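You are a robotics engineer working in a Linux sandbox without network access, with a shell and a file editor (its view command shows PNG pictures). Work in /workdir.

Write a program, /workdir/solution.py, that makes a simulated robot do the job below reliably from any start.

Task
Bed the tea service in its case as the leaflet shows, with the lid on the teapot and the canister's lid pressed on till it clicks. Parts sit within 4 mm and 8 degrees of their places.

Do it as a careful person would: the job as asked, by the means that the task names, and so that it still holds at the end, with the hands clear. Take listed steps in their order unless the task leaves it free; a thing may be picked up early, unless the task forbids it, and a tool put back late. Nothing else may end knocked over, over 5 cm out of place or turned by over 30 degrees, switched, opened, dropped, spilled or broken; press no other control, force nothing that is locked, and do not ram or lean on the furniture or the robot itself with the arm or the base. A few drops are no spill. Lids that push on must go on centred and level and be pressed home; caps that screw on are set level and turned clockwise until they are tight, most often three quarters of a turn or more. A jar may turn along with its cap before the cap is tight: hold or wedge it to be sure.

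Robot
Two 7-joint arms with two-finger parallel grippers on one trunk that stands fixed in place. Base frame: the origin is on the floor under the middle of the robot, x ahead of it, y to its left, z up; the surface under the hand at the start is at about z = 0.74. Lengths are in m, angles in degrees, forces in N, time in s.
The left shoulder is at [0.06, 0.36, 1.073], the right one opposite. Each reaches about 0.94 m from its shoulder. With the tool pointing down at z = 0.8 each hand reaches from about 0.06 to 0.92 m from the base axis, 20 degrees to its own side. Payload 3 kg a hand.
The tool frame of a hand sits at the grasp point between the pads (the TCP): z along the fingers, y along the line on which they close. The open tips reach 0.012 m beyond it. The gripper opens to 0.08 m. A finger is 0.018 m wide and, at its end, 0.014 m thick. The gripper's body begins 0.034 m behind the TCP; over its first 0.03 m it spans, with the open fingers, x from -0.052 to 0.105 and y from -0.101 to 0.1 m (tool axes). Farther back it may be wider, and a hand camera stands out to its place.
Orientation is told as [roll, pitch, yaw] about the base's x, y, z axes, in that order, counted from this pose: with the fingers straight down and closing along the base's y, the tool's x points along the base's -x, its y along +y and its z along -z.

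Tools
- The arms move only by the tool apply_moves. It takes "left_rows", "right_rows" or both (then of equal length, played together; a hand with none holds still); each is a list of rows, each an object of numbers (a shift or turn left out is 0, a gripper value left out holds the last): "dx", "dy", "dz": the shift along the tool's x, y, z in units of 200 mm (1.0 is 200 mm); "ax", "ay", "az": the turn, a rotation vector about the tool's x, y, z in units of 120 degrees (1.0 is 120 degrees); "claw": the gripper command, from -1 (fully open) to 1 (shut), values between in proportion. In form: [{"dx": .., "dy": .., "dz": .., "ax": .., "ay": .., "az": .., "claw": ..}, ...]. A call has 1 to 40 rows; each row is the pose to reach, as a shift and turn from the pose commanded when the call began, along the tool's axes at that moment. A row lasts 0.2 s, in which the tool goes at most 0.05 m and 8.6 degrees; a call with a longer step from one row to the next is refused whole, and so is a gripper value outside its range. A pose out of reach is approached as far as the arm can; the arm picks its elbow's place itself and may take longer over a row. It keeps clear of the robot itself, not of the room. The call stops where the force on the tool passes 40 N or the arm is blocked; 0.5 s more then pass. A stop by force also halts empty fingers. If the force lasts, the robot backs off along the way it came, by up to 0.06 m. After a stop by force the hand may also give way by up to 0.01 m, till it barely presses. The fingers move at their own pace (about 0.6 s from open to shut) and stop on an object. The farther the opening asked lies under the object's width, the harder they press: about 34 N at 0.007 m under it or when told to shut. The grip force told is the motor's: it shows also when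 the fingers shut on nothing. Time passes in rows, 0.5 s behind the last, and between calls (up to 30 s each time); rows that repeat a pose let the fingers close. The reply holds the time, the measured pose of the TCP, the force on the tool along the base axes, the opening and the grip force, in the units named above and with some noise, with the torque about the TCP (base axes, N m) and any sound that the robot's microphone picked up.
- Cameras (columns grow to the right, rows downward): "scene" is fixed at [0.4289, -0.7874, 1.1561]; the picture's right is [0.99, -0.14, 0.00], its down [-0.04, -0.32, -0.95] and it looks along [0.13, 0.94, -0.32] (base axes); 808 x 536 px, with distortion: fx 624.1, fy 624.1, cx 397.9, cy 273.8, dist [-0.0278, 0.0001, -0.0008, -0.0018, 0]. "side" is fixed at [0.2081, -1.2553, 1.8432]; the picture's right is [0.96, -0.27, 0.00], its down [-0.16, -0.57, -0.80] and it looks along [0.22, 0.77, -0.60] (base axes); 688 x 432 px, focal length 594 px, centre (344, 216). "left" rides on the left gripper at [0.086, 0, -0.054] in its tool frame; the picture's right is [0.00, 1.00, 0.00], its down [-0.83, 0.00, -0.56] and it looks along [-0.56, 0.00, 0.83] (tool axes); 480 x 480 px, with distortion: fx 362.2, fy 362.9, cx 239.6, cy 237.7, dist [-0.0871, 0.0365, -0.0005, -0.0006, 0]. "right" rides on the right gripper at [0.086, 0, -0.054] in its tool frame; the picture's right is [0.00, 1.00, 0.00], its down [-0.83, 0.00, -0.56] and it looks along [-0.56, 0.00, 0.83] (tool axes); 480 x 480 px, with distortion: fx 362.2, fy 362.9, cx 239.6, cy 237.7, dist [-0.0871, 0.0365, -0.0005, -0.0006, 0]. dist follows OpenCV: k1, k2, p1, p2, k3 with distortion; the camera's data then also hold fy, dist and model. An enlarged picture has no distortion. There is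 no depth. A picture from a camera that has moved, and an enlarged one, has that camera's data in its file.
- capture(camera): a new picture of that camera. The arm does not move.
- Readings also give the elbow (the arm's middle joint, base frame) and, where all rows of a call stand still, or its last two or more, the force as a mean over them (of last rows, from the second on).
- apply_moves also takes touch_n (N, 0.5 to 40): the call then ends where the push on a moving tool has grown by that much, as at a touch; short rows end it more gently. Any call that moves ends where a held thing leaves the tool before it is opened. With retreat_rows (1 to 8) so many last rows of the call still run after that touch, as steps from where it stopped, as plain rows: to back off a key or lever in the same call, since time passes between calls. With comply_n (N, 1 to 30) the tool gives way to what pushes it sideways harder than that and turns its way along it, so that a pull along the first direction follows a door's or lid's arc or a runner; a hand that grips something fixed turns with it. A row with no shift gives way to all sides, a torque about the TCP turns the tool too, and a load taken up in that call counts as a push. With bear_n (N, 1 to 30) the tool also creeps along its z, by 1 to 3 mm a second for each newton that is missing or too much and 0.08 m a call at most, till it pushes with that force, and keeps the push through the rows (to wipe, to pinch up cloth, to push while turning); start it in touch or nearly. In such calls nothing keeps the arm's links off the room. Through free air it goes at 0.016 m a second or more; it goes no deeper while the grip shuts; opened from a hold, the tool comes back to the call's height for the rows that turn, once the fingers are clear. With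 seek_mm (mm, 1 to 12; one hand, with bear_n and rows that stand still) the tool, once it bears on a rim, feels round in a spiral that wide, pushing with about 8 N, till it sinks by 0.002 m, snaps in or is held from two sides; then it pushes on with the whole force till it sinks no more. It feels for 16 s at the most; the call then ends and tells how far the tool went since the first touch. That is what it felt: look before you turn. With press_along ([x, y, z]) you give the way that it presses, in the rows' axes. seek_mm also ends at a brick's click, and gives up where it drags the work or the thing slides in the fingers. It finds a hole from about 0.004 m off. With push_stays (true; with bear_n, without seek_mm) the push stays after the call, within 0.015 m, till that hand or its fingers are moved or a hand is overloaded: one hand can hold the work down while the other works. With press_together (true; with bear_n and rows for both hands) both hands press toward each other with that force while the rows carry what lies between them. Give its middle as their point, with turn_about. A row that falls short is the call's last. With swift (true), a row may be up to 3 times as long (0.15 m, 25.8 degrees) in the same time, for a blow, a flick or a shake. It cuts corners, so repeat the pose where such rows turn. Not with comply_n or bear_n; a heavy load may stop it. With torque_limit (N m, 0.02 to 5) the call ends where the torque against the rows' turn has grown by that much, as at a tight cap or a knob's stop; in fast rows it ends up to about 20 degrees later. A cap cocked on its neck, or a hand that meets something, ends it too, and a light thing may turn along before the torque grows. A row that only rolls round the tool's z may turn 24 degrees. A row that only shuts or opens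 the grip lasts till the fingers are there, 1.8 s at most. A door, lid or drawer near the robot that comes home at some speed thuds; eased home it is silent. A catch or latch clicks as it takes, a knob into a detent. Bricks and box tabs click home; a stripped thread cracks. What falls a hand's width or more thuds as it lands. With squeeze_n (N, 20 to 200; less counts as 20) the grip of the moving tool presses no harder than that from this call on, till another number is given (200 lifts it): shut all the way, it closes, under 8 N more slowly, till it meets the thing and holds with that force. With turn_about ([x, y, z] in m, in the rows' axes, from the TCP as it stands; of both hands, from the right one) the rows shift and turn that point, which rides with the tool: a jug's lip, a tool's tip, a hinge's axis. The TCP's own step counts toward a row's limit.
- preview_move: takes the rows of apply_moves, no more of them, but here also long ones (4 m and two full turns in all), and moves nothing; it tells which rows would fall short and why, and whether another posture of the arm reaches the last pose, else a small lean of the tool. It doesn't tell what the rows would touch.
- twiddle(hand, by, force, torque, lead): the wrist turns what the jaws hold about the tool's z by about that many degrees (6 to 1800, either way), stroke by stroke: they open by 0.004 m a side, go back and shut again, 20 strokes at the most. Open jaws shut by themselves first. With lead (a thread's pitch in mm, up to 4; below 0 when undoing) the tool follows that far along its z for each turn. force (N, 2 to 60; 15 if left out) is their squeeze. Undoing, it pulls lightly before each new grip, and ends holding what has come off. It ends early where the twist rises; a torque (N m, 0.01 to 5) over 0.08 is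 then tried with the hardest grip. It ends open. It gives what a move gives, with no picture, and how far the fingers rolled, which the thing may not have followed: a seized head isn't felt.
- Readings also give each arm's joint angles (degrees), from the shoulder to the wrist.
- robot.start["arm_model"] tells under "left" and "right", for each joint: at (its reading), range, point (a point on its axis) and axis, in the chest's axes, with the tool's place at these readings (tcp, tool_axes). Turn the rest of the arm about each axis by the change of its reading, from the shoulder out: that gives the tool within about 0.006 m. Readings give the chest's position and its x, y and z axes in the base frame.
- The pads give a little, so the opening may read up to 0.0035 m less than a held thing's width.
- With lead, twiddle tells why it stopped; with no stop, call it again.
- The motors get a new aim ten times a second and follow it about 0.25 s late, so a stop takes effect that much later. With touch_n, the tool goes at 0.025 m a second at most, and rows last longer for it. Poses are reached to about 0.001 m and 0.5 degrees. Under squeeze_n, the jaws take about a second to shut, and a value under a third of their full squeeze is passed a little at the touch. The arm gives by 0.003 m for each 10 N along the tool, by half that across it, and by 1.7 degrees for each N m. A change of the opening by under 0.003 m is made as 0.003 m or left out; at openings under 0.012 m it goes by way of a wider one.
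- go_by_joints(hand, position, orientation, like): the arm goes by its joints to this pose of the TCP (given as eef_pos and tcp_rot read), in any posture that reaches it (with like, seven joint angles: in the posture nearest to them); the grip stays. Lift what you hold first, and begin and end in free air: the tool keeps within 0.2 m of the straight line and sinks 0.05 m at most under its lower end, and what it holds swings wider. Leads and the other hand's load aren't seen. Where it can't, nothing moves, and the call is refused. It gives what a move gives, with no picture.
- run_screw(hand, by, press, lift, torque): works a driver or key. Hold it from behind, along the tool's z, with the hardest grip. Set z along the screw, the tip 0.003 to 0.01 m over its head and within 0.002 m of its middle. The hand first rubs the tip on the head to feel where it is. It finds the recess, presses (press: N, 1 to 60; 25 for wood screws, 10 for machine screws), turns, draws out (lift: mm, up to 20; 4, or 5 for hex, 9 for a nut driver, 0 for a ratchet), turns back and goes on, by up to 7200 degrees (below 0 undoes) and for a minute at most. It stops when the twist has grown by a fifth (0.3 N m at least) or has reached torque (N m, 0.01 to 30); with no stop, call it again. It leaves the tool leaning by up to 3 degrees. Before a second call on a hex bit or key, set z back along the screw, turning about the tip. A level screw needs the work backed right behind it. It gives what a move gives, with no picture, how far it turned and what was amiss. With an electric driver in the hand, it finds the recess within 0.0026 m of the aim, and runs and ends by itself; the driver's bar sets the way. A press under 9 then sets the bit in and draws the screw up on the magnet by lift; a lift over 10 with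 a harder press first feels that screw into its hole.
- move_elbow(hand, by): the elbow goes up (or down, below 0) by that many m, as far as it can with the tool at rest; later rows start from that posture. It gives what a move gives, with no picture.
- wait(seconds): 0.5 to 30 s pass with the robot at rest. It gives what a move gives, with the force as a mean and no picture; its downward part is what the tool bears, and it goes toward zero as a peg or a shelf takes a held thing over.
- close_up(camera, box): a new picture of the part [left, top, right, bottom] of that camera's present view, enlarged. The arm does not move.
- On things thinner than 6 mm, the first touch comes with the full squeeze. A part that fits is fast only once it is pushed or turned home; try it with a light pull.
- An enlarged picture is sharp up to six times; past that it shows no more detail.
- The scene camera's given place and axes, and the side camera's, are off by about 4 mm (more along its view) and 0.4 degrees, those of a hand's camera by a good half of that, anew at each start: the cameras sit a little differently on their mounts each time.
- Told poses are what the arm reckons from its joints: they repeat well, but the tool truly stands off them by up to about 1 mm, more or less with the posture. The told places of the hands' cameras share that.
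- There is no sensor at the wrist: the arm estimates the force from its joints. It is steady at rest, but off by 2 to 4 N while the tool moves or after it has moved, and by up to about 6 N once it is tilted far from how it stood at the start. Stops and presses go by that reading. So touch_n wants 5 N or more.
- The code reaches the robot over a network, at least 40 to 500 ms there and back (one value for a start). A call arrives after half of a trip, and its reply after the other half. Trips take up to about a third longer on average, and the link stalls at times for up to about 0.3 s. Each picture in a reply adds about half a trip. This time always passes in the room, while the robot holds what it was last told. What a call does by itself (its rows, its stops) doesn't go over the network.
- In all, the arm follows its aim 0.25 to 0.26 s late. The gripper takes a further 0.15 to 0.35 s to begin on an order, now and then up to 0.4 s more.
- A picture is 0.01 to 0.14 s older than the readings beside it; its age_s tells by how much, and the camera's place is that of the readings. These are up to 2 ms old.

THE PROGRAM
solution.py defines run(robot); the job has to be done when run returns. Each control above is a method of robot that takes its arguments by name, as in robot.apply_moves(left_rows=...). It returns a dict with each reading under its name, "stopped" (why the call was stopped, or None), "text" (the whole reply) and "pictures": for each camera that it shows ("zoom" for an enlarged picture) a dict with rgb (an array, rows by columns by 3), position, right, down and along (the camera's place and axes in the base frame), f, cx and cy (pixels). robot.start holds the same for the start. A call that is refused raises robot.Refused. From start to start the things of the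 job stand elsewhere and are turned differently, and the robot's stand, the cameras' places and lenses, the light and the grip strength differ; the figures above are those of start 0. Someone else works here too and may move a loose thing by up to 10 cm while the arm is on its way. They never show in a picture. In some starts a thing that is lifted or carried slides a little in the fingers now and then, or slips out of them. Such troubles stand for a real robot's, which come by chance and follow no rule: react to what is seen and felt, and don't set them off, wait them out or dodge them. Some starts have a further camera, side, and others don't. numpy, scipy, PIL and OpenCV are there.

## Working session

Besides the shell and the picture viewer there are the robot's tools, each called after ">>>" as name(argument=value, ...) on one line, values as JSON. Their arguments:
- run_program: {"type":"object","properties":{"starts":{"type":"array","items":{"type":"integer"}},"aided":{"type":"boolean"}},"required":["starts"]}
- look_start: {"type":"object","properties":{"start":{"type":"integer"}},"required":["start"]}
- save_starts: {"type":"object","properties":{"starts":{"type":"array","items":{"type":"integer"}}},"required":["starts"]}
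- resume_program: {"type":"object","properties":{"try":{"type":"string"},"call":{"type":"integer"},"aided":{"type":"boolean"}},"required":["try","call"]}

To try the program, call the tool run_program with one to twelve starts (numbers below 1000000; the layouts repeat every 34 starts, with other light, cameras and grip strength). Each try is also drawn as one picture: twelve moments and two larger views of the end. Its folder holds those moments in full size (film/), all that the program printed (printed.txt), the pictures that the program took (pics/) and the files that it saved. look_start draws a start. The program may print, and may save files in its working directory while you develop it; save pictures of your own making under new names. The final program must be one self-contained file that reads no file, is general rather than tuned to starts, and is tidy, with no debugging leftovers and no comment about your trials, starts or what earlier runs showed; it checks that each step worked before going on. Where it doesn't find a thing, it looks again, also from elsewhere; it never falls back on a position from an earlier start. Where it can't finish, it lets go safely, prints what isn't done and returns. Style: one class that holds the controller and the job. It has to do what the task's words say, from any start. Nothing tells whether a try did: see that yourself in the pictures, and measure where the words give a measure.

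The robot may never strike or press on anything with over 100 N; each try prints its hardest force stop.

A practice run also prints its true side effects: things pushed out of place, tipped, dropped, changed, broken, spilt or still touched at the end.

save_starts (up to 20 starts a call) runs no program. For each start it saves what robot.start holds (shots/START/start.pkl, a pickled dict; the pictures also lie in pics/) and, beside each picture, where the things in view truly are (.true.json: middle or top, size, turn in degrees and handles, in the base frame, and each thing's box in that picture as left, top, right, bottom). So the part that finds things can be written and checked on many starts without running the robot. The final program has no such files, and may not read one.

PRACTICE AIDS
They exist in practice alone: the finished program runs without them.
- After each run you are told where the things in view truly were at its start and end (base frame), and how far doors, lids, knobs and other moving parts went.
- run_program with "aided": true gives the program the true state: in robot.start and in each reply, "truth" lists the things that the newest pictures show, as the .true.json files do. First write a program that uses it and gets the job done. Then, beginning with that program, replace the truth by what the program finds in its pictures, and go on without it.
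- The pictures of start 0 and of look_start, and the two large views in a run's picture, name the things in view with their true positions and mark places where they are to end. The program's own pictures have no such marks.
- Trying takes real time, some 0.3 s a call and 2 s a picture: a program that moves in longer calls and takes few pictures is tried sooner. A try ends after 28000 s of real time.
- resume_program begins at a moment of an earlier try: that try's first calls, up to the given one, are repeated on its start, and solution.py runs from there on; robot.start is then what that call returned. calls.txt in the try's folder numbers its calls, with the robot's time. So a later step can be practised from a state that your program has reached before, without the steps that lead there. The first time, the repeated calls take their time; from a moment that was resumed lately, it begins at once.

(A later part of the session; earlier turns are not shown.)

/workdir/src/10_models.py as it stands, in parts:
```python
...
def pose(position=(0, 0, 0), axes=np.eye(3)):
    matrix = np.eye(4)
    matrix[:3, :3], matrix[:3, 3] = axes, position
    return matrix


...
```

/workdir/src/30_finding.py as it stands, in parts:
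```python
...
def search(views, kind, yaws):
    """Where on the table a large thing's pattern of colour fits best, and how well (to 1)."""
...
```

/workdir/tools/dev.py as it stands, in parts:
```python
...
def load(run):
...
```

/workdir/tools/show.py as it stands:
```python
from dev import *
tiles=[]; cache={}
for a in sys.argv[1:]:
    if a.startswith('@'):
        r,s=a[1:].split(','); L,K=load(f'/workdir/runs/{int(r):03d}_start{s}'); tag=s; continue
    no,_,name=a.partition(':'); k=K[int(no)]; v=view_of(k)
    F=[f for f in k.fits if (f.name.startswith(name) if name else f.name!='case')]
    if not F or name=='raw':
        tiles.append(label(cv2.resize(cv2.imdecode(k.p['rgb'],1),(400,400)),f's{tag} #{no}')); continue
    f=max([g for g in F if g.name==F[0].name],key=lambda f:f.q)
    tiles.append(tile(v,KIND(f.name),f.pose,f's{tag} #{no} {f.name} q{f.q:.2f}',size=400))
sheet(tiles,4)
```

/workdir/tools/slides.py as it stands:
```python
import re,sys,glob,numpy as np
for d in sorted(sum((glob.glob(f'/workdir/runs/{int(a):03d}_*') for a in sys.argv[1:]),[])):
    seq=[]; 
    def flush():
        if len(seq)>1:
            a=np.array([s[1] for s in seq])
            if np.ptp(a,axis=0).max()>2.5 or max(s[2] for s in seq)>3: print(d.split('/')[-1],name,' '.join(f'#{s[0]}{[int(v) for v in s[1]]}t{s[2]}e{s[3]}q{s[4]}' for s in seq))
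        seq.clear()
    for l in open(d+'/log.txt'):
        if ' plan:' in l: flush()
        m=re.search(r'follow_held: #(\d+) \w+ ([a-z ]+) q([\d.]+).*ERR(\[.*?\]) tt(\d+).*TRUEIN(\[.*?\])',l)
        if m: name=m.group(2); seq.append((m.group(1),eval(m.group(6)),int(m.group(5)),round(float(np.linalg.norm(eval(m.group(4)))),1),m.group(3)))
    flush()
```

>>> run_program(starts=[21,28,8,9,10,12,13,15,18,19,20,22], aided=true)

```text
start 21: the program ran to its end; ended at 406 s after 240 calls; force stops 0; side effects: none; picture: runs/012_start21/film.png
truly, at the start (base frame, m): tea service case middle [0.606, 0.015, 0.756], turned -8.0 degrees; clay teapot middle [0.747, 0.496, 0.762], turned 135.0 degrees; clay teapot lid middle [0.783, -0.204, 0.751], turned -158.0 degrees; celadon pitcher middle [0.614, -0.227, 0.768], turned 63.0 degrees; tasting cup middle [0.558, 0.17, 0.758], turned 42.0 degrees; tasting cup middle [0.615, -0.144, 0.758], turned 85.0 degrees; tasting cup middle [0.831, -0.097, 0.758], turned -80.0 degrees; tasting cup middle [0.712, 0.352, 0.758], turned -149.0 degrees; sealed tea canister middle [0.693, -0.336, 0.766], turned 29.0 degrees; bamboo scoop middle [0.852, -0.005, 0.748], turned 106.0 degrees; tea canister lid middle [0.656, 0.209, 0.746], turned -113.0 degrees
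truly, at the end (base frame, m): tea service case middle [0.608, 0.014, 0.756], turned -8.0 degrees; clay teapot middle [0.542, 0.064, 0.774], turned -8.0 degrees; clay teapot lid middle [0.542, 0.064, 0.8], turned -77.0 degrees; celadon pitcher middle [0.639, 0.049, 0.78], turned 10.0 degrees; tasting cup middle [0.658, -0.039, 0.77], turned 93.0 degrees; tasting cup middle [0.549, -0.024, 0.77], turned 137.0 degrees; tasting cup middle [0.604, -0.03, 0.77], turned -146.0 degrees; tasting cup middle [0.495, -0.015, 0.77], turned 173.0 degrees; sealed tea canister middle [0.714, 0.039, 0.778], turned -25.0 degrees; bamboo scoop middle [0.714, -0.042, 0.771], turned -8.0 degrees; tea canister lid middle [0.714, 0.039, 0.803], turned -31.0 degrees
Trying again: the green cup is not where it was

start 28: the program ran to its end; ended at 390 s after 236 calls; force stops 0; side effects: none; picture: runs/012_start28/film.png
truly, at the start (base frame, m): tea service case middle [0.651, 0.016, 0.756], turned -88.0 degrees; clay teapot middle [0.833, 0.074, 0.762], turned -132.0 degrees; clay teapot lid middle [0.709, -0.318, 0.751], turned 75.0 degrees; celadon pitcher middle [0.715, -0.23, 0.768], turned 171.0 degrees; tasting cup middle [0.6, 0.308, 0.758], turned 52.0 degrees; tasting cup middle [0.425, -0.261, 0.758], turned 77.0 degrees; tasting cup middle [0.681, -0.392, 0.758], turned -129.0 degrees; tasting cup middle [0.725, 0.213, 0.758], turned -31.0 degrees; sealed tea canister middle [0.473, 0.042, 0.766], turned -83.0 degrees; bamboo scoop middle [0.465, -0.057, 0.748], turned -12.0 degrees; tea canister lid middle [0.816, 0.255, 0.746], turned -63.0 degrees
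truly, at the end (base frame, m): tea service case middle [0.651, 0.015, 0.756], turned -88.0 degrees; clay teapot middle [0.689, 0.089, 0.774], turned -85.0 degrees; clay teapot lid middle [0.689, 0.09, 0.8], turned 107.0 degrees; celadon pitcher middle [0.693, -0.008, 0.78], turned 173.0 degrees; tasting cup middle [0.602, 0.122, 0.77], turned 69.0 degrees; tasting cup middle [0.607, 0.011, 0.77], turned 125.0 degrees; tasting cup middle [0.604, 0.066, 0.77], turned -98.0 degrees; tasting cup middle [0.608, -0.044, 0.77], turned -15.0 degrees; sealed tea canister middle [0.695, -0.083, 0.778], turned -81.0 degrees; bamboo scoop middle [0.616, -0.099, 0.771], turned 92.0 degrees; tea canister lid middle [0.695, -0.083, 0.803], turned -121.0 degrees

start 8: the program ran to its end; ended at 390 s after 219 calls; force stops 0; side effects: none; picture: runs/012_start8/film.png
truly, at the start (base frame, m): tea service case middle [0.441, 0.041, 0.756], turned 72.0 degrees; clay teapot middle [0.489, 0.286, 0.762], turned -60.0 degrees; clay teapot lid middle [0.616, -0.307, 0.751], turned -25.0 degrees; celadon pitcher middle [0.494, -0.233, 0.768], turned -20.0 degrees; tasting cup middle [0.683, 0.03, 0.758], turned -127.0 degrees; tasting cup middle [0.432, -0.345, 0.758], turned -61.0 degrees; tasting cup middle [0.681, -0.049, 0.758], turned 149.0 degrees; tasting cup middle [0.644, 0.369, 0.758], turned -79.0 degrees; sealed tea canister middle [0.553, -0.412, 0.766], turned 33.0 degrees; bamboo scoop middle [0.765, 0.177, 0.748], turned -154.0 degrees; tea canister lid middle [0.638, 0.21, 0.746], turned -159.0 degrees
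truly, at the end (base frame, m): tea service case middle [0.441, 0.042, 0.756], turned 72.0 degrees; clay teapot middle [0.381, -0.016, 0.774], turned 71.0 degrees; clay teapot lid middle [0.382, -0.013, 0.8], turned 35.0 degrees; celadon pitcher middle [0.411, 0.078, 0.78], turned -8.0 degrees; tasting cup middle [0.502, 0.083, 0.77], turned -159.0 degrees; tasting cup middle [0.467, -0.023, 0.77], turned -64.0 degrees; tasting cup middle [0.485, 0.03, 0.77], turned 146.0 degrees; tasting cup middle [0.451, -0.075, 0.77], turned -111.0 degrees; sealed tea canister middle [0.435, 0.149, 0.778], turned 90.0 degrees; bamboo scoop middle [0.514, 0.137, 0.771], turned 72.0 degrees; tea canister lid middle [0.435, 0.149, 0.803], turned -147.0 degrees

start 9: the program ran to its end; ended at 389 s after 215 calls; force stops 0; side effects: none; picture: runs/012_start9/film.png
truly, at the start (base frame, m): tea service case middle [0.59, 0.1, 0.756], turned -90.0 degrees; clay teapot middle [0.65, 0.505, 0.762], turned -40.0 degrees; clay teapot lid middle [0.456, -0.125, 0.751], turned 110.0 degrees; celadon pitcher middle [0.429, -0.037, 0.768], turned 22.0 degrees; tasting cup middle [0.769, 0.255, 0.758], turned 62.0 degrees; tasting cup middle [0.727, -0.087, 0.758], turned 139.0 degrees; tasting cup middle [0.413, 0.141, 0.758], turned 126.0 degrees; tasting cup middle [0.542, 0.33, 0.758], turned -129.0 degrees; sealed tea canister middle [0.742, -0.161, 0.766], turned 96.0 degrees; bamboo scoop middle [0.527, -0.129, 0.748], turned -159.0 degrees; tea canister lid middle [0.77, 0.041, 0.746], turned -116.0 degrees
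truly, at the end (base frame, m): tea service case middle [0.591, 0.099, 0.756], turned -90.0 degrees; clay teapot middle [0.631, 0.172, 0.774], turned -90.0 degrees; celadon pitcher middle [0.631, 0.074, 0.78], turned 53.0 degrees; tasting cup middle [0.546, 0.042, 0.77], turned 2.0 degrees; tasting cup middle [0.545, 0.152, 0.77], turned 124.0 degrees; tasting cup middle [0.546, 0.097, 0.77], turned 81.0 degrees; tasting cup middle [0.546, 0.207, 0.77], turned -85.0 degrees; sealed tea canister middle [0.632, -0.001, 0.778], turned 111.0 degrees; bamboo scoop middle [0.551, -0.013, 0.771], turned -90.0 degrees; tea canister lid middle [0.632, -0.001, 0.803], turned -157.0 degrees

start 10: the program ran to its end; ended at 1107 s after 506 calls; force stops 0; side effects: none; picture: runs/012_start10/film.png
truly, at the start (base frame, m): tea service case middle [0.614, 0.078, 0.756], turned -89.0 degrees; clay teapot middle [0.484, 0.309, 0.762], turned -130.0 degrees; clay teapot lid middle [0.695, -0.294, 0.751], turned 32.0 degrees; celadon pitcher middle [0.404, -0.148, 0.768], turned -88.0 degrees; tasting cup middle [0.644, 0.276, 0.758], turned 69.0 degrees; tasting cup middle [0.697, -0.121, 0.758], turned 4.0 degrees; tasting cup middle [0.519, -0.289, 0.758], turned 32.0 degrees; tasting cup middle [0.618, 0.374, 0.758], turned 11.0 degrees; sealed tea canister middle [0.798, -0.085, 0.766], turned 168.0 degrees; bamboo scoop middle [0.769, 0.268, 0.748], turned 80.0 degrees; tea canister lid middle [0.621, 0.503, 0.746], turned 89.0 degrees
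truly, at the end (base frame, m): 
Trying again: the canister lid is not where it was
Trying again: the green cup slipped out of the fingers
Not done: the green cup is not in its place.

start 12: the program ran to its end; ended at 437 s after 239 calls; force stops 0; side effects: none; picture: runs/012_start12/film.png
truly, at the start (base frame, m): tea service case middle [0.544, -0.018, 0.756], turned -101.0 degrees; clay teapot middle [0.616, 0.274, 0.762], turned 68.0 degrees; clay teapot lid middle [0.751, -0.175, 0.751], turned -60.0 degrees; celadon pitcher middle [0.562, -0.444, 0.768], turned -162.0 degrees; tasting cup middle [0.737, 0.084, 0.758], turned 7.0 degrees; tasting cup middle [0.68, -0.26, 0.758], turned -71.0 degrees; tasting cup middle [0.77, -0.374, 0.758], turned 75.0 degrees; tasting cup middle [0.705, 0.265, 0.758], turned 89.0 degrees; sealed tea canister middle [0.463, -0.253, 0.766], turned 1.0 degrees; bamboo scoop middle [0.712, -0.087, 0.748], turned 41.0 degrees; tea canister lid middle [0.839, 0.008, 0.746], turned 7.0 degrees
truly, at the end (base frame, m): tea service case middle [0.544, -0.02, 0.756], turned -101.0 degrees; clay teapot middle [0.597, 0.044, 0.774], turned -102.0 degrees; clay teapot lid middle [0.596, 0.044, 0.8], turned -70.0 degrees; celadon pitcher middle [0.578, -0.051, 0.78], turned -113.0 degrees; tasting cup middle [0.49, -0.068, 0.77], turned -49.0 degrees; tasting cup middle [0.509, 0.041, 0.77], turned -97.0 degrees; tasting cup middle [0.5, -0.014, 0.77], turned 123.0 degrees; tasting cup middle [0.52, 0.095, 0.77], turned 108.0 degrees; sealed tea canister middle [0.565, -0.126, 0.778], turned 6.0 degrees; bamboo scoop middle [0.484, -0.122, 0.771], turned -100.0 degrees; tea canister lid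 middle [0.565, -0.126, 0.803], turned -4.0 degrees
Trying again: the teapot is not where it was

start 13: the program ran to its end; ended at 470 s after 281 calls; force stops 0; side effects: none; picture: runs/012_start13/film.png
truly, at the start (base frame, m): tea service case middle [0.59, 0.15, 0.756], turned -90.0 degrees; clay teapot middle [0.648, 0.374, 0.762], turned -162.0 degrees; clay teapot lid middle [0.777, 0.252, 0.751], turned -138.0 degrees; celadon pitcher middle [0.497, -0.187, 0.768], turned 156.0 degrees; tasting cup middle [0.444, 0.301, 0.758], turned 72.0 degrees; tasting cup middle [0.753, 0.11, 0.758], turned -72.0 degrees; tasting cup middle [0.764, 0.04, 0.758], turned -165.0 degrees; tasting cup middle [0.358, 0.43, 0.758], turned -17.0 degrees; sealed tea canister middle [0.352, 0.009, 0.766], turned 162.0 degrees; bamboo scoop middle [0.411, 0.12, 0.748], turned -110.0 degrees; tea canister lid middle [0.611, 0.536, 0.746], turned 55.0 degrees
truly, at the end (base frame, m): tea service case middle [0.59, 0.149, 0.756], turned -90.0 degrees; clay teapot middle [0.631, 0.222, 0.774], turned -88.0 degrees; clay teapot lid middle [0.631, 0.221, 0.8], turned -154.0 degrees; celadon pitcher middle [0.631, 0.123, 0.78], turned 171.0 degrees; tasting cup middle [0.545, 0.257, 0.77], turned 72.0 degrees; tasting cup middle [0.545, 0.147, 0.77], turned -21.0 degrees; tasting cup middle [0.545, 0.202, 0.77], turned 136.0 degrees; tasting cup middle [0.545, 0.092, 0.77], turned -76.0 degrees; sealed tea canister middle [0.631, 0.049, 0.778], turned 162.0 degrees; bamboo scoop middle [0.551, 0.037, 0.771], turned -90.0 degrees; tea canister lid middle [0.631, 0.049, 0.803], turned 6.0 degrees
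Trying again: the teapot lid does not go in
Trying again: the teapot lid has shifted

start 15: the program ran to its end; ended at 376 s after 231 calls; force stops 0; side effects: none; picture: runs/012_start15/film.png
truly, at the start (base frame, m): tea service case middle [0.614, 0.003, 0.756], turned -91.0 degrees; clay teapot middle [0.428, 0.268, 0.762], turned 96.0 degrees; clay teapot lid middle [0.565, -0.207, 0.751], turned 129.0 degrees; celadon pitcher middle [0.8, -0.313, 0.768], turned -178.0 degrees; tasting cup middle [0.906, 0.239, 0.758], turned 54.0 degrees; tasting cup middle [0.777, -0.398, 0.758], turned -56.0 degrees; tasting cup middle [0.683, -0.315, 0.758], turned -165.0 degrees; tasting cup middle [0.402, -0.018, 0.758], turned 76.0 degrees; sealed tea canister middle [0.771, -0.07, 0.766], turned 127.0 degrees; bamboo scoop middle [0.726, 0.209, 0.748], turned -14.0 degrees; tea canister lid middle [0.561, 0.258, 0.746], turned 55.0 degrees
truly, at the end (base frame, m): tea service case middle [0.614, 0.002, 0.756], turned -91.0 degrees; clay teapot middle [0.656, 0.075, 0.774], turned -92.0 degrees; clay teapot lid middle [0.655, 0.074, 0.8], turned 128.0 degrees; celadon pitcher middle [0.654, -0.024, 0.78], turned -179.0 degrees; tasting cup middle [0.569, -0.054, 0.77], turned 158.0 degrees; tasting cup middle [0.571, 0.056, 0.77], turned -27.0 degrees; tasting cup middle [0.57, 0.0, 0.77], turned -135.0 degrees; tasting cup middle [0.571, 0.111, 0.77], turned 120.0 degrees; sealed tea canister middle [0.653, -0.097, 0.778], turned -159.0 degrees; bamboo scoop middle [0.572, -0.109, 0.771], turned 89.0 degrees; tea canister lid middle [0.653, -0.097, 0.803], turned 54.0 degrees

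start 18: the program ran to its end; ended at 415 s after 229 calls; force stops 0; side effects: none; picture: runs/012_start18/film.png
truly, at the start (base frame, m): tea service case middle [0.478, 0.015, 0.756], turned 84.0 degrees; clay teapot middle [0.571, 0.236, 0.762], turned -170.0 degrees; clay teapot lid middle [0.682, -0.15, 0.751], turned -82.0 degrees; celadon pitcher middle [0.541, -0.208, 0.768], turned -178.0 degrees; tasting cup middle [0.674, 0.269, 0.758], turned 6.0 degrees; tasting cup middle [0.392, -0.265, 0.758], turned 25.0 degrees; tasting cup middle [0.729, -0.084, 0.758], turned -65.0 degrees; tasting cup middle [0.595, 0.337, 0.758], turned -175.0 degrees; sealed tea canister middle [0.657, -0.299, 0.766], turned -106.0 degrees; bamboo scoop middle [0.754, 0.219, 0.748], turned -139.0 degrees; tea canister lid middle [0.789, 0.055, 0.746], turned 155.0 degrees
truly, at the end (base frame, m): tea service case middle [0.478, 0.016, 0.756], turned 84.0 degrees; clay teapot middle [0.43, -0.053, 0.774], turned 87.0 degrees; clay teapot lid middle [0.43, -0.05, 0.8], turned -43.0 degrees; celadon pitcher middle [0.441, 0.045, 0.78], turned -170.0 degrees; tasting cup middle [0.529, 0.069, 0.77], turned 0.0 degrees; tasting cup middle [0.517, -0.042, 0.77], turned 19.0 degrees; tasting cup middle [0.523, 0.013, 0.77], turned -40.0 degrees; tasting cup middle [0.511, -0.095, 0.77], turned 165.0 degrees; sealed tea canister middle [0.448, 0.119, 0.778], turned -82.0 degrees; bamboo scoop middle [0.53, 0.123, 0.771], turned 84.0 degrees; tea canister lid middle [0.448, 0.119, 0.803], turned 134.0 degrees
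Trying again: the teapot is not where it was

start 19: the program ran to its end; ended at 379 s after 233 calls; force stops 0; side effects: none; picture: runs/012_start19/film.png
truly, at the start (base frame, m): tea service case middle [0.445, 0.08, 0.756], turned -95.0 degrees; clay teapot middle [0.627, 0.346, 0.762], turned -80.0 degrees; clay teapot lid middle [0.6, 0.024, 0.751], turned -110.0 degrees; celadon pitcher middle [0.803, -0.334, 0.768], turned 46.0 degrees; tasting cup middle [0.623, 0.097, 0.758], turned -174.0 degrees; tasting cup middle [0.67, -0.106, 0.758], turned 177.0 degrees; tasting cup middle [0.567, -0.342, 0.758], turned 156.0 degrees; tasting cup middle [0.724, 0.392, 0.758], turned -94.0 degrees; sealed tea canister middle [0.787, -0.009, 0.766], turned 109.0 degrees; bamboo scoop middle [0.517, -0.178, 0.748], turned 100.0 degrees; tea canister lid middle [0.723, 0.183, 0.746], turned -149.0 degrees; leaflet middle [0.944, -0.057, 0.873], turned -88.0 degrees
truly, at the end (base frame, m): tea service case middle [0.445, 0.079, 0.756], turned -95.0 degrees; clay teapot middle [0.49, 0.149, 0.774], turned -95.0 degrees; clay teapot lid middle [0.491, 0.149, 0.8], turned -101.0 degrees; celadon pitcher middle [0.483, 0.051, 0.78], turned 71.0 degrees; tasting cup middle [0.396, 0.026, 0.77], turned 152.0 degrees; tasting cup middle [0.4, 0.081, 0.77], turned -128.0 degrees; tasting cup middle [0.405, 0.136, 0.77], turned 167.0 degrees; tasting cup middle [0.409, 0.191, 0.77], turned -84.0 degrees; sealed tea canister middle [0.476, -0.023, 0.778], turned 119.0 degrees; bamboo scoop middle [0.395, -0.029, 0.771], turned 85.0 degrees; tea canister lid middle [0.476, -0.023, 0.803], turned 116.0 degrees

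start 20: the program ran to its end; ended at 460 s after 216 calls; force stops 0; side effects: none; picture: runs/012_start20/film.png
truly, at the start (base frame, m): tea service case middle [0.437, 0.017, 0.756], turned -42.0 degrees; clay teapot middle [0.499, 0.274, 0.762], turned 61.0 degrees; clay teapot lid middle [0.808, -0.293, 0.751], turned 6.0 degrees; celadon pitcher middle [0.763, -0.376, 0.768], turned -127.0 degrees; tasting cup middle [0.754, 0.101, 0.758], turned 46.0 degrees; tasting cup middle [0.682, -0.144, 0.758], turned -70.0 degrees; tasting cup middle [0.649, -0.249, 0.758], turned 10.0 degrees; tasting cup middle [0.704, 0.017, 0.758], turned -51.0 degrees; sealed tea canister middle [0.522, -0.358, 0.766], turned 65.0 degrees; bamboo scoop middle [0.768, -0.143, 0.748], turned -64.0 degrees; tea canister lid middle [0.695, 0.289, 0.746], turned 122.0 degrees
truly, at the end (base frame, m): tea service case middle [0.438, 0.016, 0.756], turned -42.0 degrees; clay teapot middle [0.411, 0.095, 0.774], turned -43.0 degrees; clay teapot lid middle [0.411, 0.095, 0.8], turned 38.0 degrees; celadon pitcher middle [0.483, 0.029, 0.78], turned -64.0 degrees; tasting cup middle [0.449, -0.056, 0.77], turned 19.0 degrees; tasting cup middle [0.408, -0.019, 0.77], turned 72.0 degrees; tasting cup middle [0.369, 0.018, 0.77], turned 58.0 degrees; tasting cup middle [0.327, 0.055, 0.77], turned -59.0 degrees; sealed tea canister middle [0.539, -0.022, 0.778], turned 143.0 degrees; bamboo scoop middle [0.493, -0.089, 0.771], turned -42.0 degrees; tea canister lid middle [0.539, -0.022, 0.803], turned 109.0 degrees

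start 22: the program ran to its end; ended at 376 s after 215 calls; force stops 0; side effects: none; picture: runs/012_start22/film.png
truly, at the start (base frame, m): tea service case middle [0.467, 0.135, 0.756], turned 109.0 degrees; clay teapot middle [0.609, 0.368, 0.762], turned -25.0 degrees; clay teapot lid middle [0.616, -0.319, 0.751], turned -117.0 degrees; celadon pitcher middle [0.767, -0.075, 0.768], turned -93.0 degrees; tasting cup middle [0.513, 0.459, 0.758], turned -25.0 degrees; tasting cup middle [0.681, -0.123, 0.758], turned -153.0 degrees; tasting cup middle [0.587, -0.137, 0.758], turned 5.0 degrees; tasting cup middle [0.637, 0.488, 0.758], turned -96.0 degrees; sealed tea canister middle [0.733, 0.003, 0.766], turned 66.0 degrees; bamboo scoop middle [0.738, 0.178, 0.748], turned -154.0 degrees; tea canister lid middle [0.798, 0.352, 0.746], turned 95.0 degrees
truly, at the end (base frame, m): tea service case middle [0.467, 0.136, 0.756], turned 109.0 degrees; clay teapot middle [0.452, 0.054, 0.774], turned 109.0 degrees; clay teapot lid middle [0.452, 0.056, 0.8], turned -66.0 degrees; celadon pitcher middle [0.421, 0.146, 0.78], turned -89.0 degrees; tasting cup middle [0.491, 0.204, 0.77], turned -35.0 degrees; tasting cup middle [0.509, 0.152, 0.77], turned -104.0 degrees; tasting cup middle [0.527, 0.1, 0.77], turned 69.0 degrees; tasting cup middle [0.545, 0.048, 0.77], turned -107.0 degrees; sealed tea canister middle [0.397, 0.216, 0.778], turned 70.0 degrees; bamboo scoop middle [0.468, 0.254, 0.771], turned 109.0 degrees; tea canister lid middle [0.397, 0.216, 0.803], turned 69.0 degrees
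```

```bash
cd /workdir; cat > tools/odd.py <<'E'
import re,sys,glob
for d in sorted(glob.glob(f'/workdir/runs/{int(sys.argv[1]):03d}_*')):
    if len(sys.argv)>2 and d.split('start')[1] not in sys.argv[2:]: continue
    out=[]; step=''; snap=False; views=None
    for l in open(d+'/log.txt'):
        l=re.sub(r'; the commanded pose.*|: the force on the tool changed by as much as was asked| \(\w+ hand\)','',l.rstrip())
        snap|='snap' in l
        if ' plan:' in l: step=re.search(r'step \d',l).group(0)
        odd=any(k in l for k in('SETBACK','Error','Stopped','Trace','thud','-> None','Trying','Not ','look_again','take_stock: False')) or re.search(r'#\d+ False',l)
        m=re.findall(r'ERR(\[.*?\])',l)
        if m:
            e=eval(m[-1]); odd=odd or max(map(abs,e[:2]))>2.9 or abs(e[2])>2.4
        m=re.search(r'miss(\[.*?\])',l)
        if m and 'bear_n' not in l and 'snap' not in l: odd=odd or abs(eval(m.group(1))[2])>4.2 or 'touch_n' not in l or 'left the' in l
        if odd: out.append(step[5:]+'|'+l[:190])
    if not snap: out.append('NO SNAP')
    if out: print('##',d.split('/')[-1]); print('\n'.join(out[:14]))
E
python tools/odd.py 12; grep -h bear_n runs/012_*/log.txt | cut -c1-220 | head -4; python tools/slides.py 12
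```

```text
## 012_start10
4|181 #36 SETBACK canister lid q0.02 sh0.94 d[0.7, 0.6, 0.0] t0.0 ERR[98.2, -29.5, 0.5] tt0 | None
4|Trying again: the canister lid is not where it was
4|185 look_again: #37 missing [] last ('canister lid', np.float64(0.77), '[532.5, 531.1, 740.0] y-0.0 t0.0', ' ERR[1.5, -0.9, 0.5] tt0')
7|289 #57 SETBACK green cup q0.86 sh1.00 d[-0.0, -0.1, 0.0] t0.0 ERR[0.0, -0.9, -0.5] tt0 | stopped in row 4: the held thing left the tool
7|Trying again: the green cup slipped out of the fingers
7|298 look_again: #60 missing ['green cup'] last ('white cup', np.float64(0.97), '[643.4, 276.2, 740.0] y0.0 t0.0', '')
7|319 take_stock: False views4 case [614.6, 77.9, 740.0] y-88.5 t0.0 leaflet [862.0, 62.0, 740.0] y-96.0 t0.0 white cup:0.99 scoop:0.98 missing ['green cup']
7|324 take_stock: False views5 case [614.6, 77.9, 740.0] y-88.5 t0.0 leaflet [862.0, 62.0, 740.0] y-96.0 t0.0 white cup:0.99 scoop:0.98 missing ['green cup']
7|329 take_stock: False views6 case [614.6, 77.9, 740.0] y-88.5 t0.0 leaflet [862.0, 62.0, 740.0] y-96.0 t0.0 white cup:0.99 scoop:0.98 missing ['green cup']
7|340 take_stock: False views7 case [614.6, 77.9, 740.0] y-88.5 t0.0 leaflet [862.0, 62.0, 740.0] y-96.0 t0.0 white cup:0.99 scoop:0.98 missing ['green cup']
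7|346 take_stock: False views8 case [614.6, 77.9, 740.0] y-88.5 t0.0 leaflet [862.0, 62.0, 740.0] y-96.0 t0.0 white cup:0.99 scoop:0.98 missing ['green cup']
7|351 take_stock: False views9 case [614.6, 77.9, 740.0] y-88.5 t0.0 leaflet [862.0, 62.0, 740.0] y-96.0 t0.0 white cup:0.99 scoop:0.98 missing ['green cup']
7|358 take_stock: False views10 case [614.6, 77.9, 740.0] y-88.5 t0.0 leaflet [862.0, 62.0, 740.0] y-96.0 t0.0 white cup:0.99 scoop:0.98 missing ['green cup']
7|382 take_stock: False views4 case [614.6, 77.9, 740.0] y-88.5 t0.0 leaflet [862.0, 62.0, 740.0] y-96.0 t0.0 scoop:0.98 white cup:0.90 missing ['green cup']
## 012_start12
0|69 #11 SETBACK teapot q0.04 sh1.00 d[-1.5, 1.0, 0.0] t0.0 ERR[92.7, 54.6, -0.5] tt0 dy2 | None
0|Trying again: the teapot is not where it was
0|71 look_again: #12 missing [] last ('teapot', np.float64(0.88), '[550.8, 209.6, 740.0] y66.4 t0.0', ' ERR[1.8, -0.4, -0.5] tt0 dy0')
## 012_start13
|21 take_stock: False views4 case [590.0, 150.0, 740.0] y-90.0 t0.0 leaflet [886.0, 190.0, 740.0] y-102.0 t0.0 white cup:1.00 canister lid:0.96 teapot:0.96 white cup:0.90 scoop:0.83 teapot li
1|116 follow_held: #20 True teapot lid q0.73 t20.7 chg[-4.9, -2.8, -4.6] ERR[4.3, -8.7, 4.0] tt0 TRUEIN[0.0, 0.0, 14.0] w0.0114
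1|120 follow_held: #21 True teapot lid q0.80 t19.8 chg[14.8, 0.1, -3.5] ERR[-2.9, 4.2, 4.2] tt21 TRUEIN[-0.0, 0.0, 14.0] w0.0114
1|123 follow_held: #22 True teapot lid q0.58 t0.1 chg[-0.2, 0.0, -0.1] ERR[-2.9, 5.9, 3.7] tt41 TRUEIN[0.0, 0.0, 15.0] w0.0114
1|123 follow_bedded: #22 False teapot q0.35 sh1.00 d[-0.3, -0.1, 0.4] t0.1 ERR[-0.3, -1.6, -0.1] tt0 dy-1
1|126 play: left ok=False miss[-0.2, 0.2, 7.8] F[0.0, -2.2, -0.1] w0.0114 {'touch_n': 7.0} stopped in row 3
1|128 follow_held: #23 True teapot lid q0.75 t0.0 chg[-0.5, -0.0, -0.3] ERR[-2.5, 5.1, 3.8] tt41 TRUEIN[0.0, -0.0, 14.0] w0.0114
1|128 follow_bedded: #23 False teapot q0.45 sh1.00 d[-0.0, 0.1, 0.2] t0.1 ERR[-0.1, -1.3, -0.3] tt0 dy1
1|131 play: left ok=False miss[-0.0, -0.4, 8.2] F[0.8, -1.2, -0.4] w0.0114 {'touch_n': 7.0} stopped in row 3
1|133 follow_held: #24 True teapot lid q0.75 t0.1 chg[-0.1, -0.0, -0.0] ERR[-2.5, 4.2, 3.5] tt41 TRUEIN[1.0, -0.0, 14.0] w0.0114
1|133 follow_bedded: #24 False teapot q0.49 sh1.00 d[0.3, -0.0, 0.6] t0.0 ERR[-0.6, -1.5, 0.1] tt0 dy-1
1|136 play: left ok=False miss[-0.5, -0.4, 8.2] F[-0.9, -1.6, -1.1] w0.0114 {'touch_n': 7.0} stopped in row 4
1|139 follow_held: #25 True teapot lid q0.55 t0.3 chg[-0.2, -0.1, -0.1] ERR[-3.0, 4.8, 3.7] tt41 TRUEIN[0.0, 0.0, 14.0] w0.0114
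1|139 follow_bedded: #25 False teapot q0.48 sh1.00 d[0.4, 0.0, 0.7] t0.0 ERR[-0.6, -1.4, 0.2] tt0 dy-1
## 012_start18
0|73 #12 SETBACK teapot q0.11 sh0.94 d[0.1, 0.1, 0.0] t0.0 ERR[55.2, -23.0, -0.5] tt0 dy-1 | None
0|Trying again: the teapot is not where it was
0|77 look_again: #13 missing [] last ('teapot', np.float64(0.88), '[520.1, 260.7, 740.0] y-170.0 t0.0', ' ERR[0.1, -0.3, -0.5] tt0 dy0')
## 012_start21
7|279 #54 SETBACK green cup q0.01 sh0.96 d[-0.3, -0.2, 0.0] t0.0 ERR[57.6, 54.4, -0.5] tt0 | None
7|Trying again: the green cup is not where it was
7|285 look_again: #55 missing [] last ('green cup', np.float64(0.8), '[767.7, -156.6, 740.0] y-0.0 t0.0', ' ERR[-0.3, -0.6, -0.5] tt0')
## 012_start28
0|100 follow_part: #17 True teapot q0.67 sh0.94 d[0.2, 0.6, 0.0] t0.0 ERR[3.0, -1.0, -0.5] tt0 dy1
216 play: left ok=True miss[1.2, -1.0, -1.7] F[-8.0, 5.2, 27.4] w0.0 {'bear_n': 28} heard: snap
261 play: left ok=True miss[0.3, -1.2, -1.3] F[-9.5, 10.4, 28.0] w0.0 {'bear_n': 28} heard: snap
300 play: left ok=True miss[1.2, -1.1, -1.6] F[-10.2, 5.5, 27.2] w0.0 {'bear_n': 28} heard: snap
204 play: left ok=True miss[0.8, -1.4, -1.5] F[-7.4, 5.9, 27.8] w0.0 {'bear_n': 28} heard: snap
012_start13 teapot lid #20[0, 0, 14]t0e10.5q0.73 #21[0, 0, 14]t21e6.6q0.80 #22[0, 0, 15]t41e7.5q0.58 #23[0, 0, 14]t41e6.8q0.75 #24[1, 0, 14]t41e6.0q0.75 #25[0, 0, 14]t41e6.8q0.55 #26[0, 0, 14]t41e6.9q0.60 #27[0, 0, 14]t41e6.5q0.63 #28[0, 0, 13]t41e6.1q0.70 #29[-1, 0, 13]t41e6.4q0.68
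012_start18 white cup #47[0, -1, 16]t0e1.0q0.81 #48[1, 0, 13]t0e1.7q0.73 #49[1, -1, 13]t1e0.7q0.84
```

```bash
cd /workdir/tools; python show.py @12,10 57:raw 58:raw 59:raw 60:raw @12,13 20 21 @12,18 47 48; python - <<'E'
from dev import *
L,K=load('/workdir/runs/012_start10')
for no in range(56,75):
    print(no,K[no].t,[(t['centre'],t['tilt'],t['yaw']) for t in K[no].truth if t['name']=='tasting cup' and t['centre'][1]<0])
for e in L:
    if e[0]=='play' and 283<e[5]['t']<292: print(e[5]['t'],np.round(e[3][:3,3],3),e[5]['stopped'],e[5]['right_gripper_width'])
E
sed -n '/step 5/,/step 6/p' ../runs/012_start18/log.txt | cut -c1-170
```

```text
56 280.0 [([0.697, -0.121, 0.758], 0, 4.0)]
57 285.1 [([0.697, -0.121, 0.758], 0, 4.0)]
58 291.1 []
59 293.8 []
60 298.3 []
61 305.4 []
62 307.8 []
63 316.6 []
64 319.0 []
65 323.5 []
66 329.2 []
67 339.5 []
68 345.5 []
69 350.9 []
70 358.4 []
71 367.0 []
72 369.4 []
73 378.8 []
74 382.0 []
285.1 [ 0.698 -0.122  0.774] None 0.0603
287.2 [ 0.697 -0.122  0.774] None 0.0418
291.1 [ 0.627 -0.141  1.001] None 0.08
259 plan: == step 5 white cup at [595.0, 340.4, 740.0] y-0.0 t0.0 -> left cost 0.5 polar [0.54, -2.1, 0.77, 2.1, 0.0, 0.0] spot False
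259 plan: == step 5 white cup at [673.7, 272.4, 740.0] y0.0 t0.0 -> left cost 0.6 polar [0.62, -8.12, 0.77, 8.12, 0.0, 0.0] spot False
262 follow_part: #45 True white cup q1.00 sh1.00 d[-0.2, -0.3, 0.0] t0.0 ERR[1.0, 0.3, -0.5] tt0
267 follow_part: #46 True white cup q0.91 sh1.00 d[0.5, -0.1, 0.0] t0.0 ERR[1.0, -0.3, -0.5] tt0
271 follow_held: #47 True white cup q0.81 t0.3 chg[0.0, 0.1, -0.1] ERR[0.9, 0.4, 0.1] tt0 TRUEIN[0.0, -1.0, 16.0] w0.0413
275 follow_held: #48 True white cup q0.73 t0.6 chg[-0.6, -0.5, -3.5] ERR[0.5, -1.6, 0.5] tt0 TRUEIN[1.0, -0.0, 13.0] w0.0413
275 follow_case: #48 True case q1.00 sh0.28 d[0.0, -0.2, 0.6] t0.0 ERR[0.2, 0.2, 1.1] tt0 dy-0
279 follow_held: #49 True white cup q0.84 t0.2 chg[0.9, 0.0, -0.3] ERR[0.7, -0.1, 0.1] tt1 TRUEIN[1.0, -1.0, 13.0] w0.0413
279 follow_case: #49 True case q1.00 sh0.20 d[0.1, 0.1, 0.3] t0.0 ERR[0.2, 0.2, 0.8] tt0 dy-0
286 follow_case: #50 True case q1.00 sh0.18 d[0.0, -0.1, 0.2] t0.0 ERR[0.3, 0.1, 0.7] tt0 dy-0
286 follow_bedded: #50 True white cup q0.97 sh1.00 d[-0.0, 0.1, -0.2] t0.3 ERR[0.3, -0.9, -0.7] tt0
286 plan: == step 6 green cup at [728.4, -85.1, 740.0] y0.0 t0.0 -> right cost 0.8 polar [0.72, 22.35, 0.77, 7.65, 0.0, 0.0] spot False
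```

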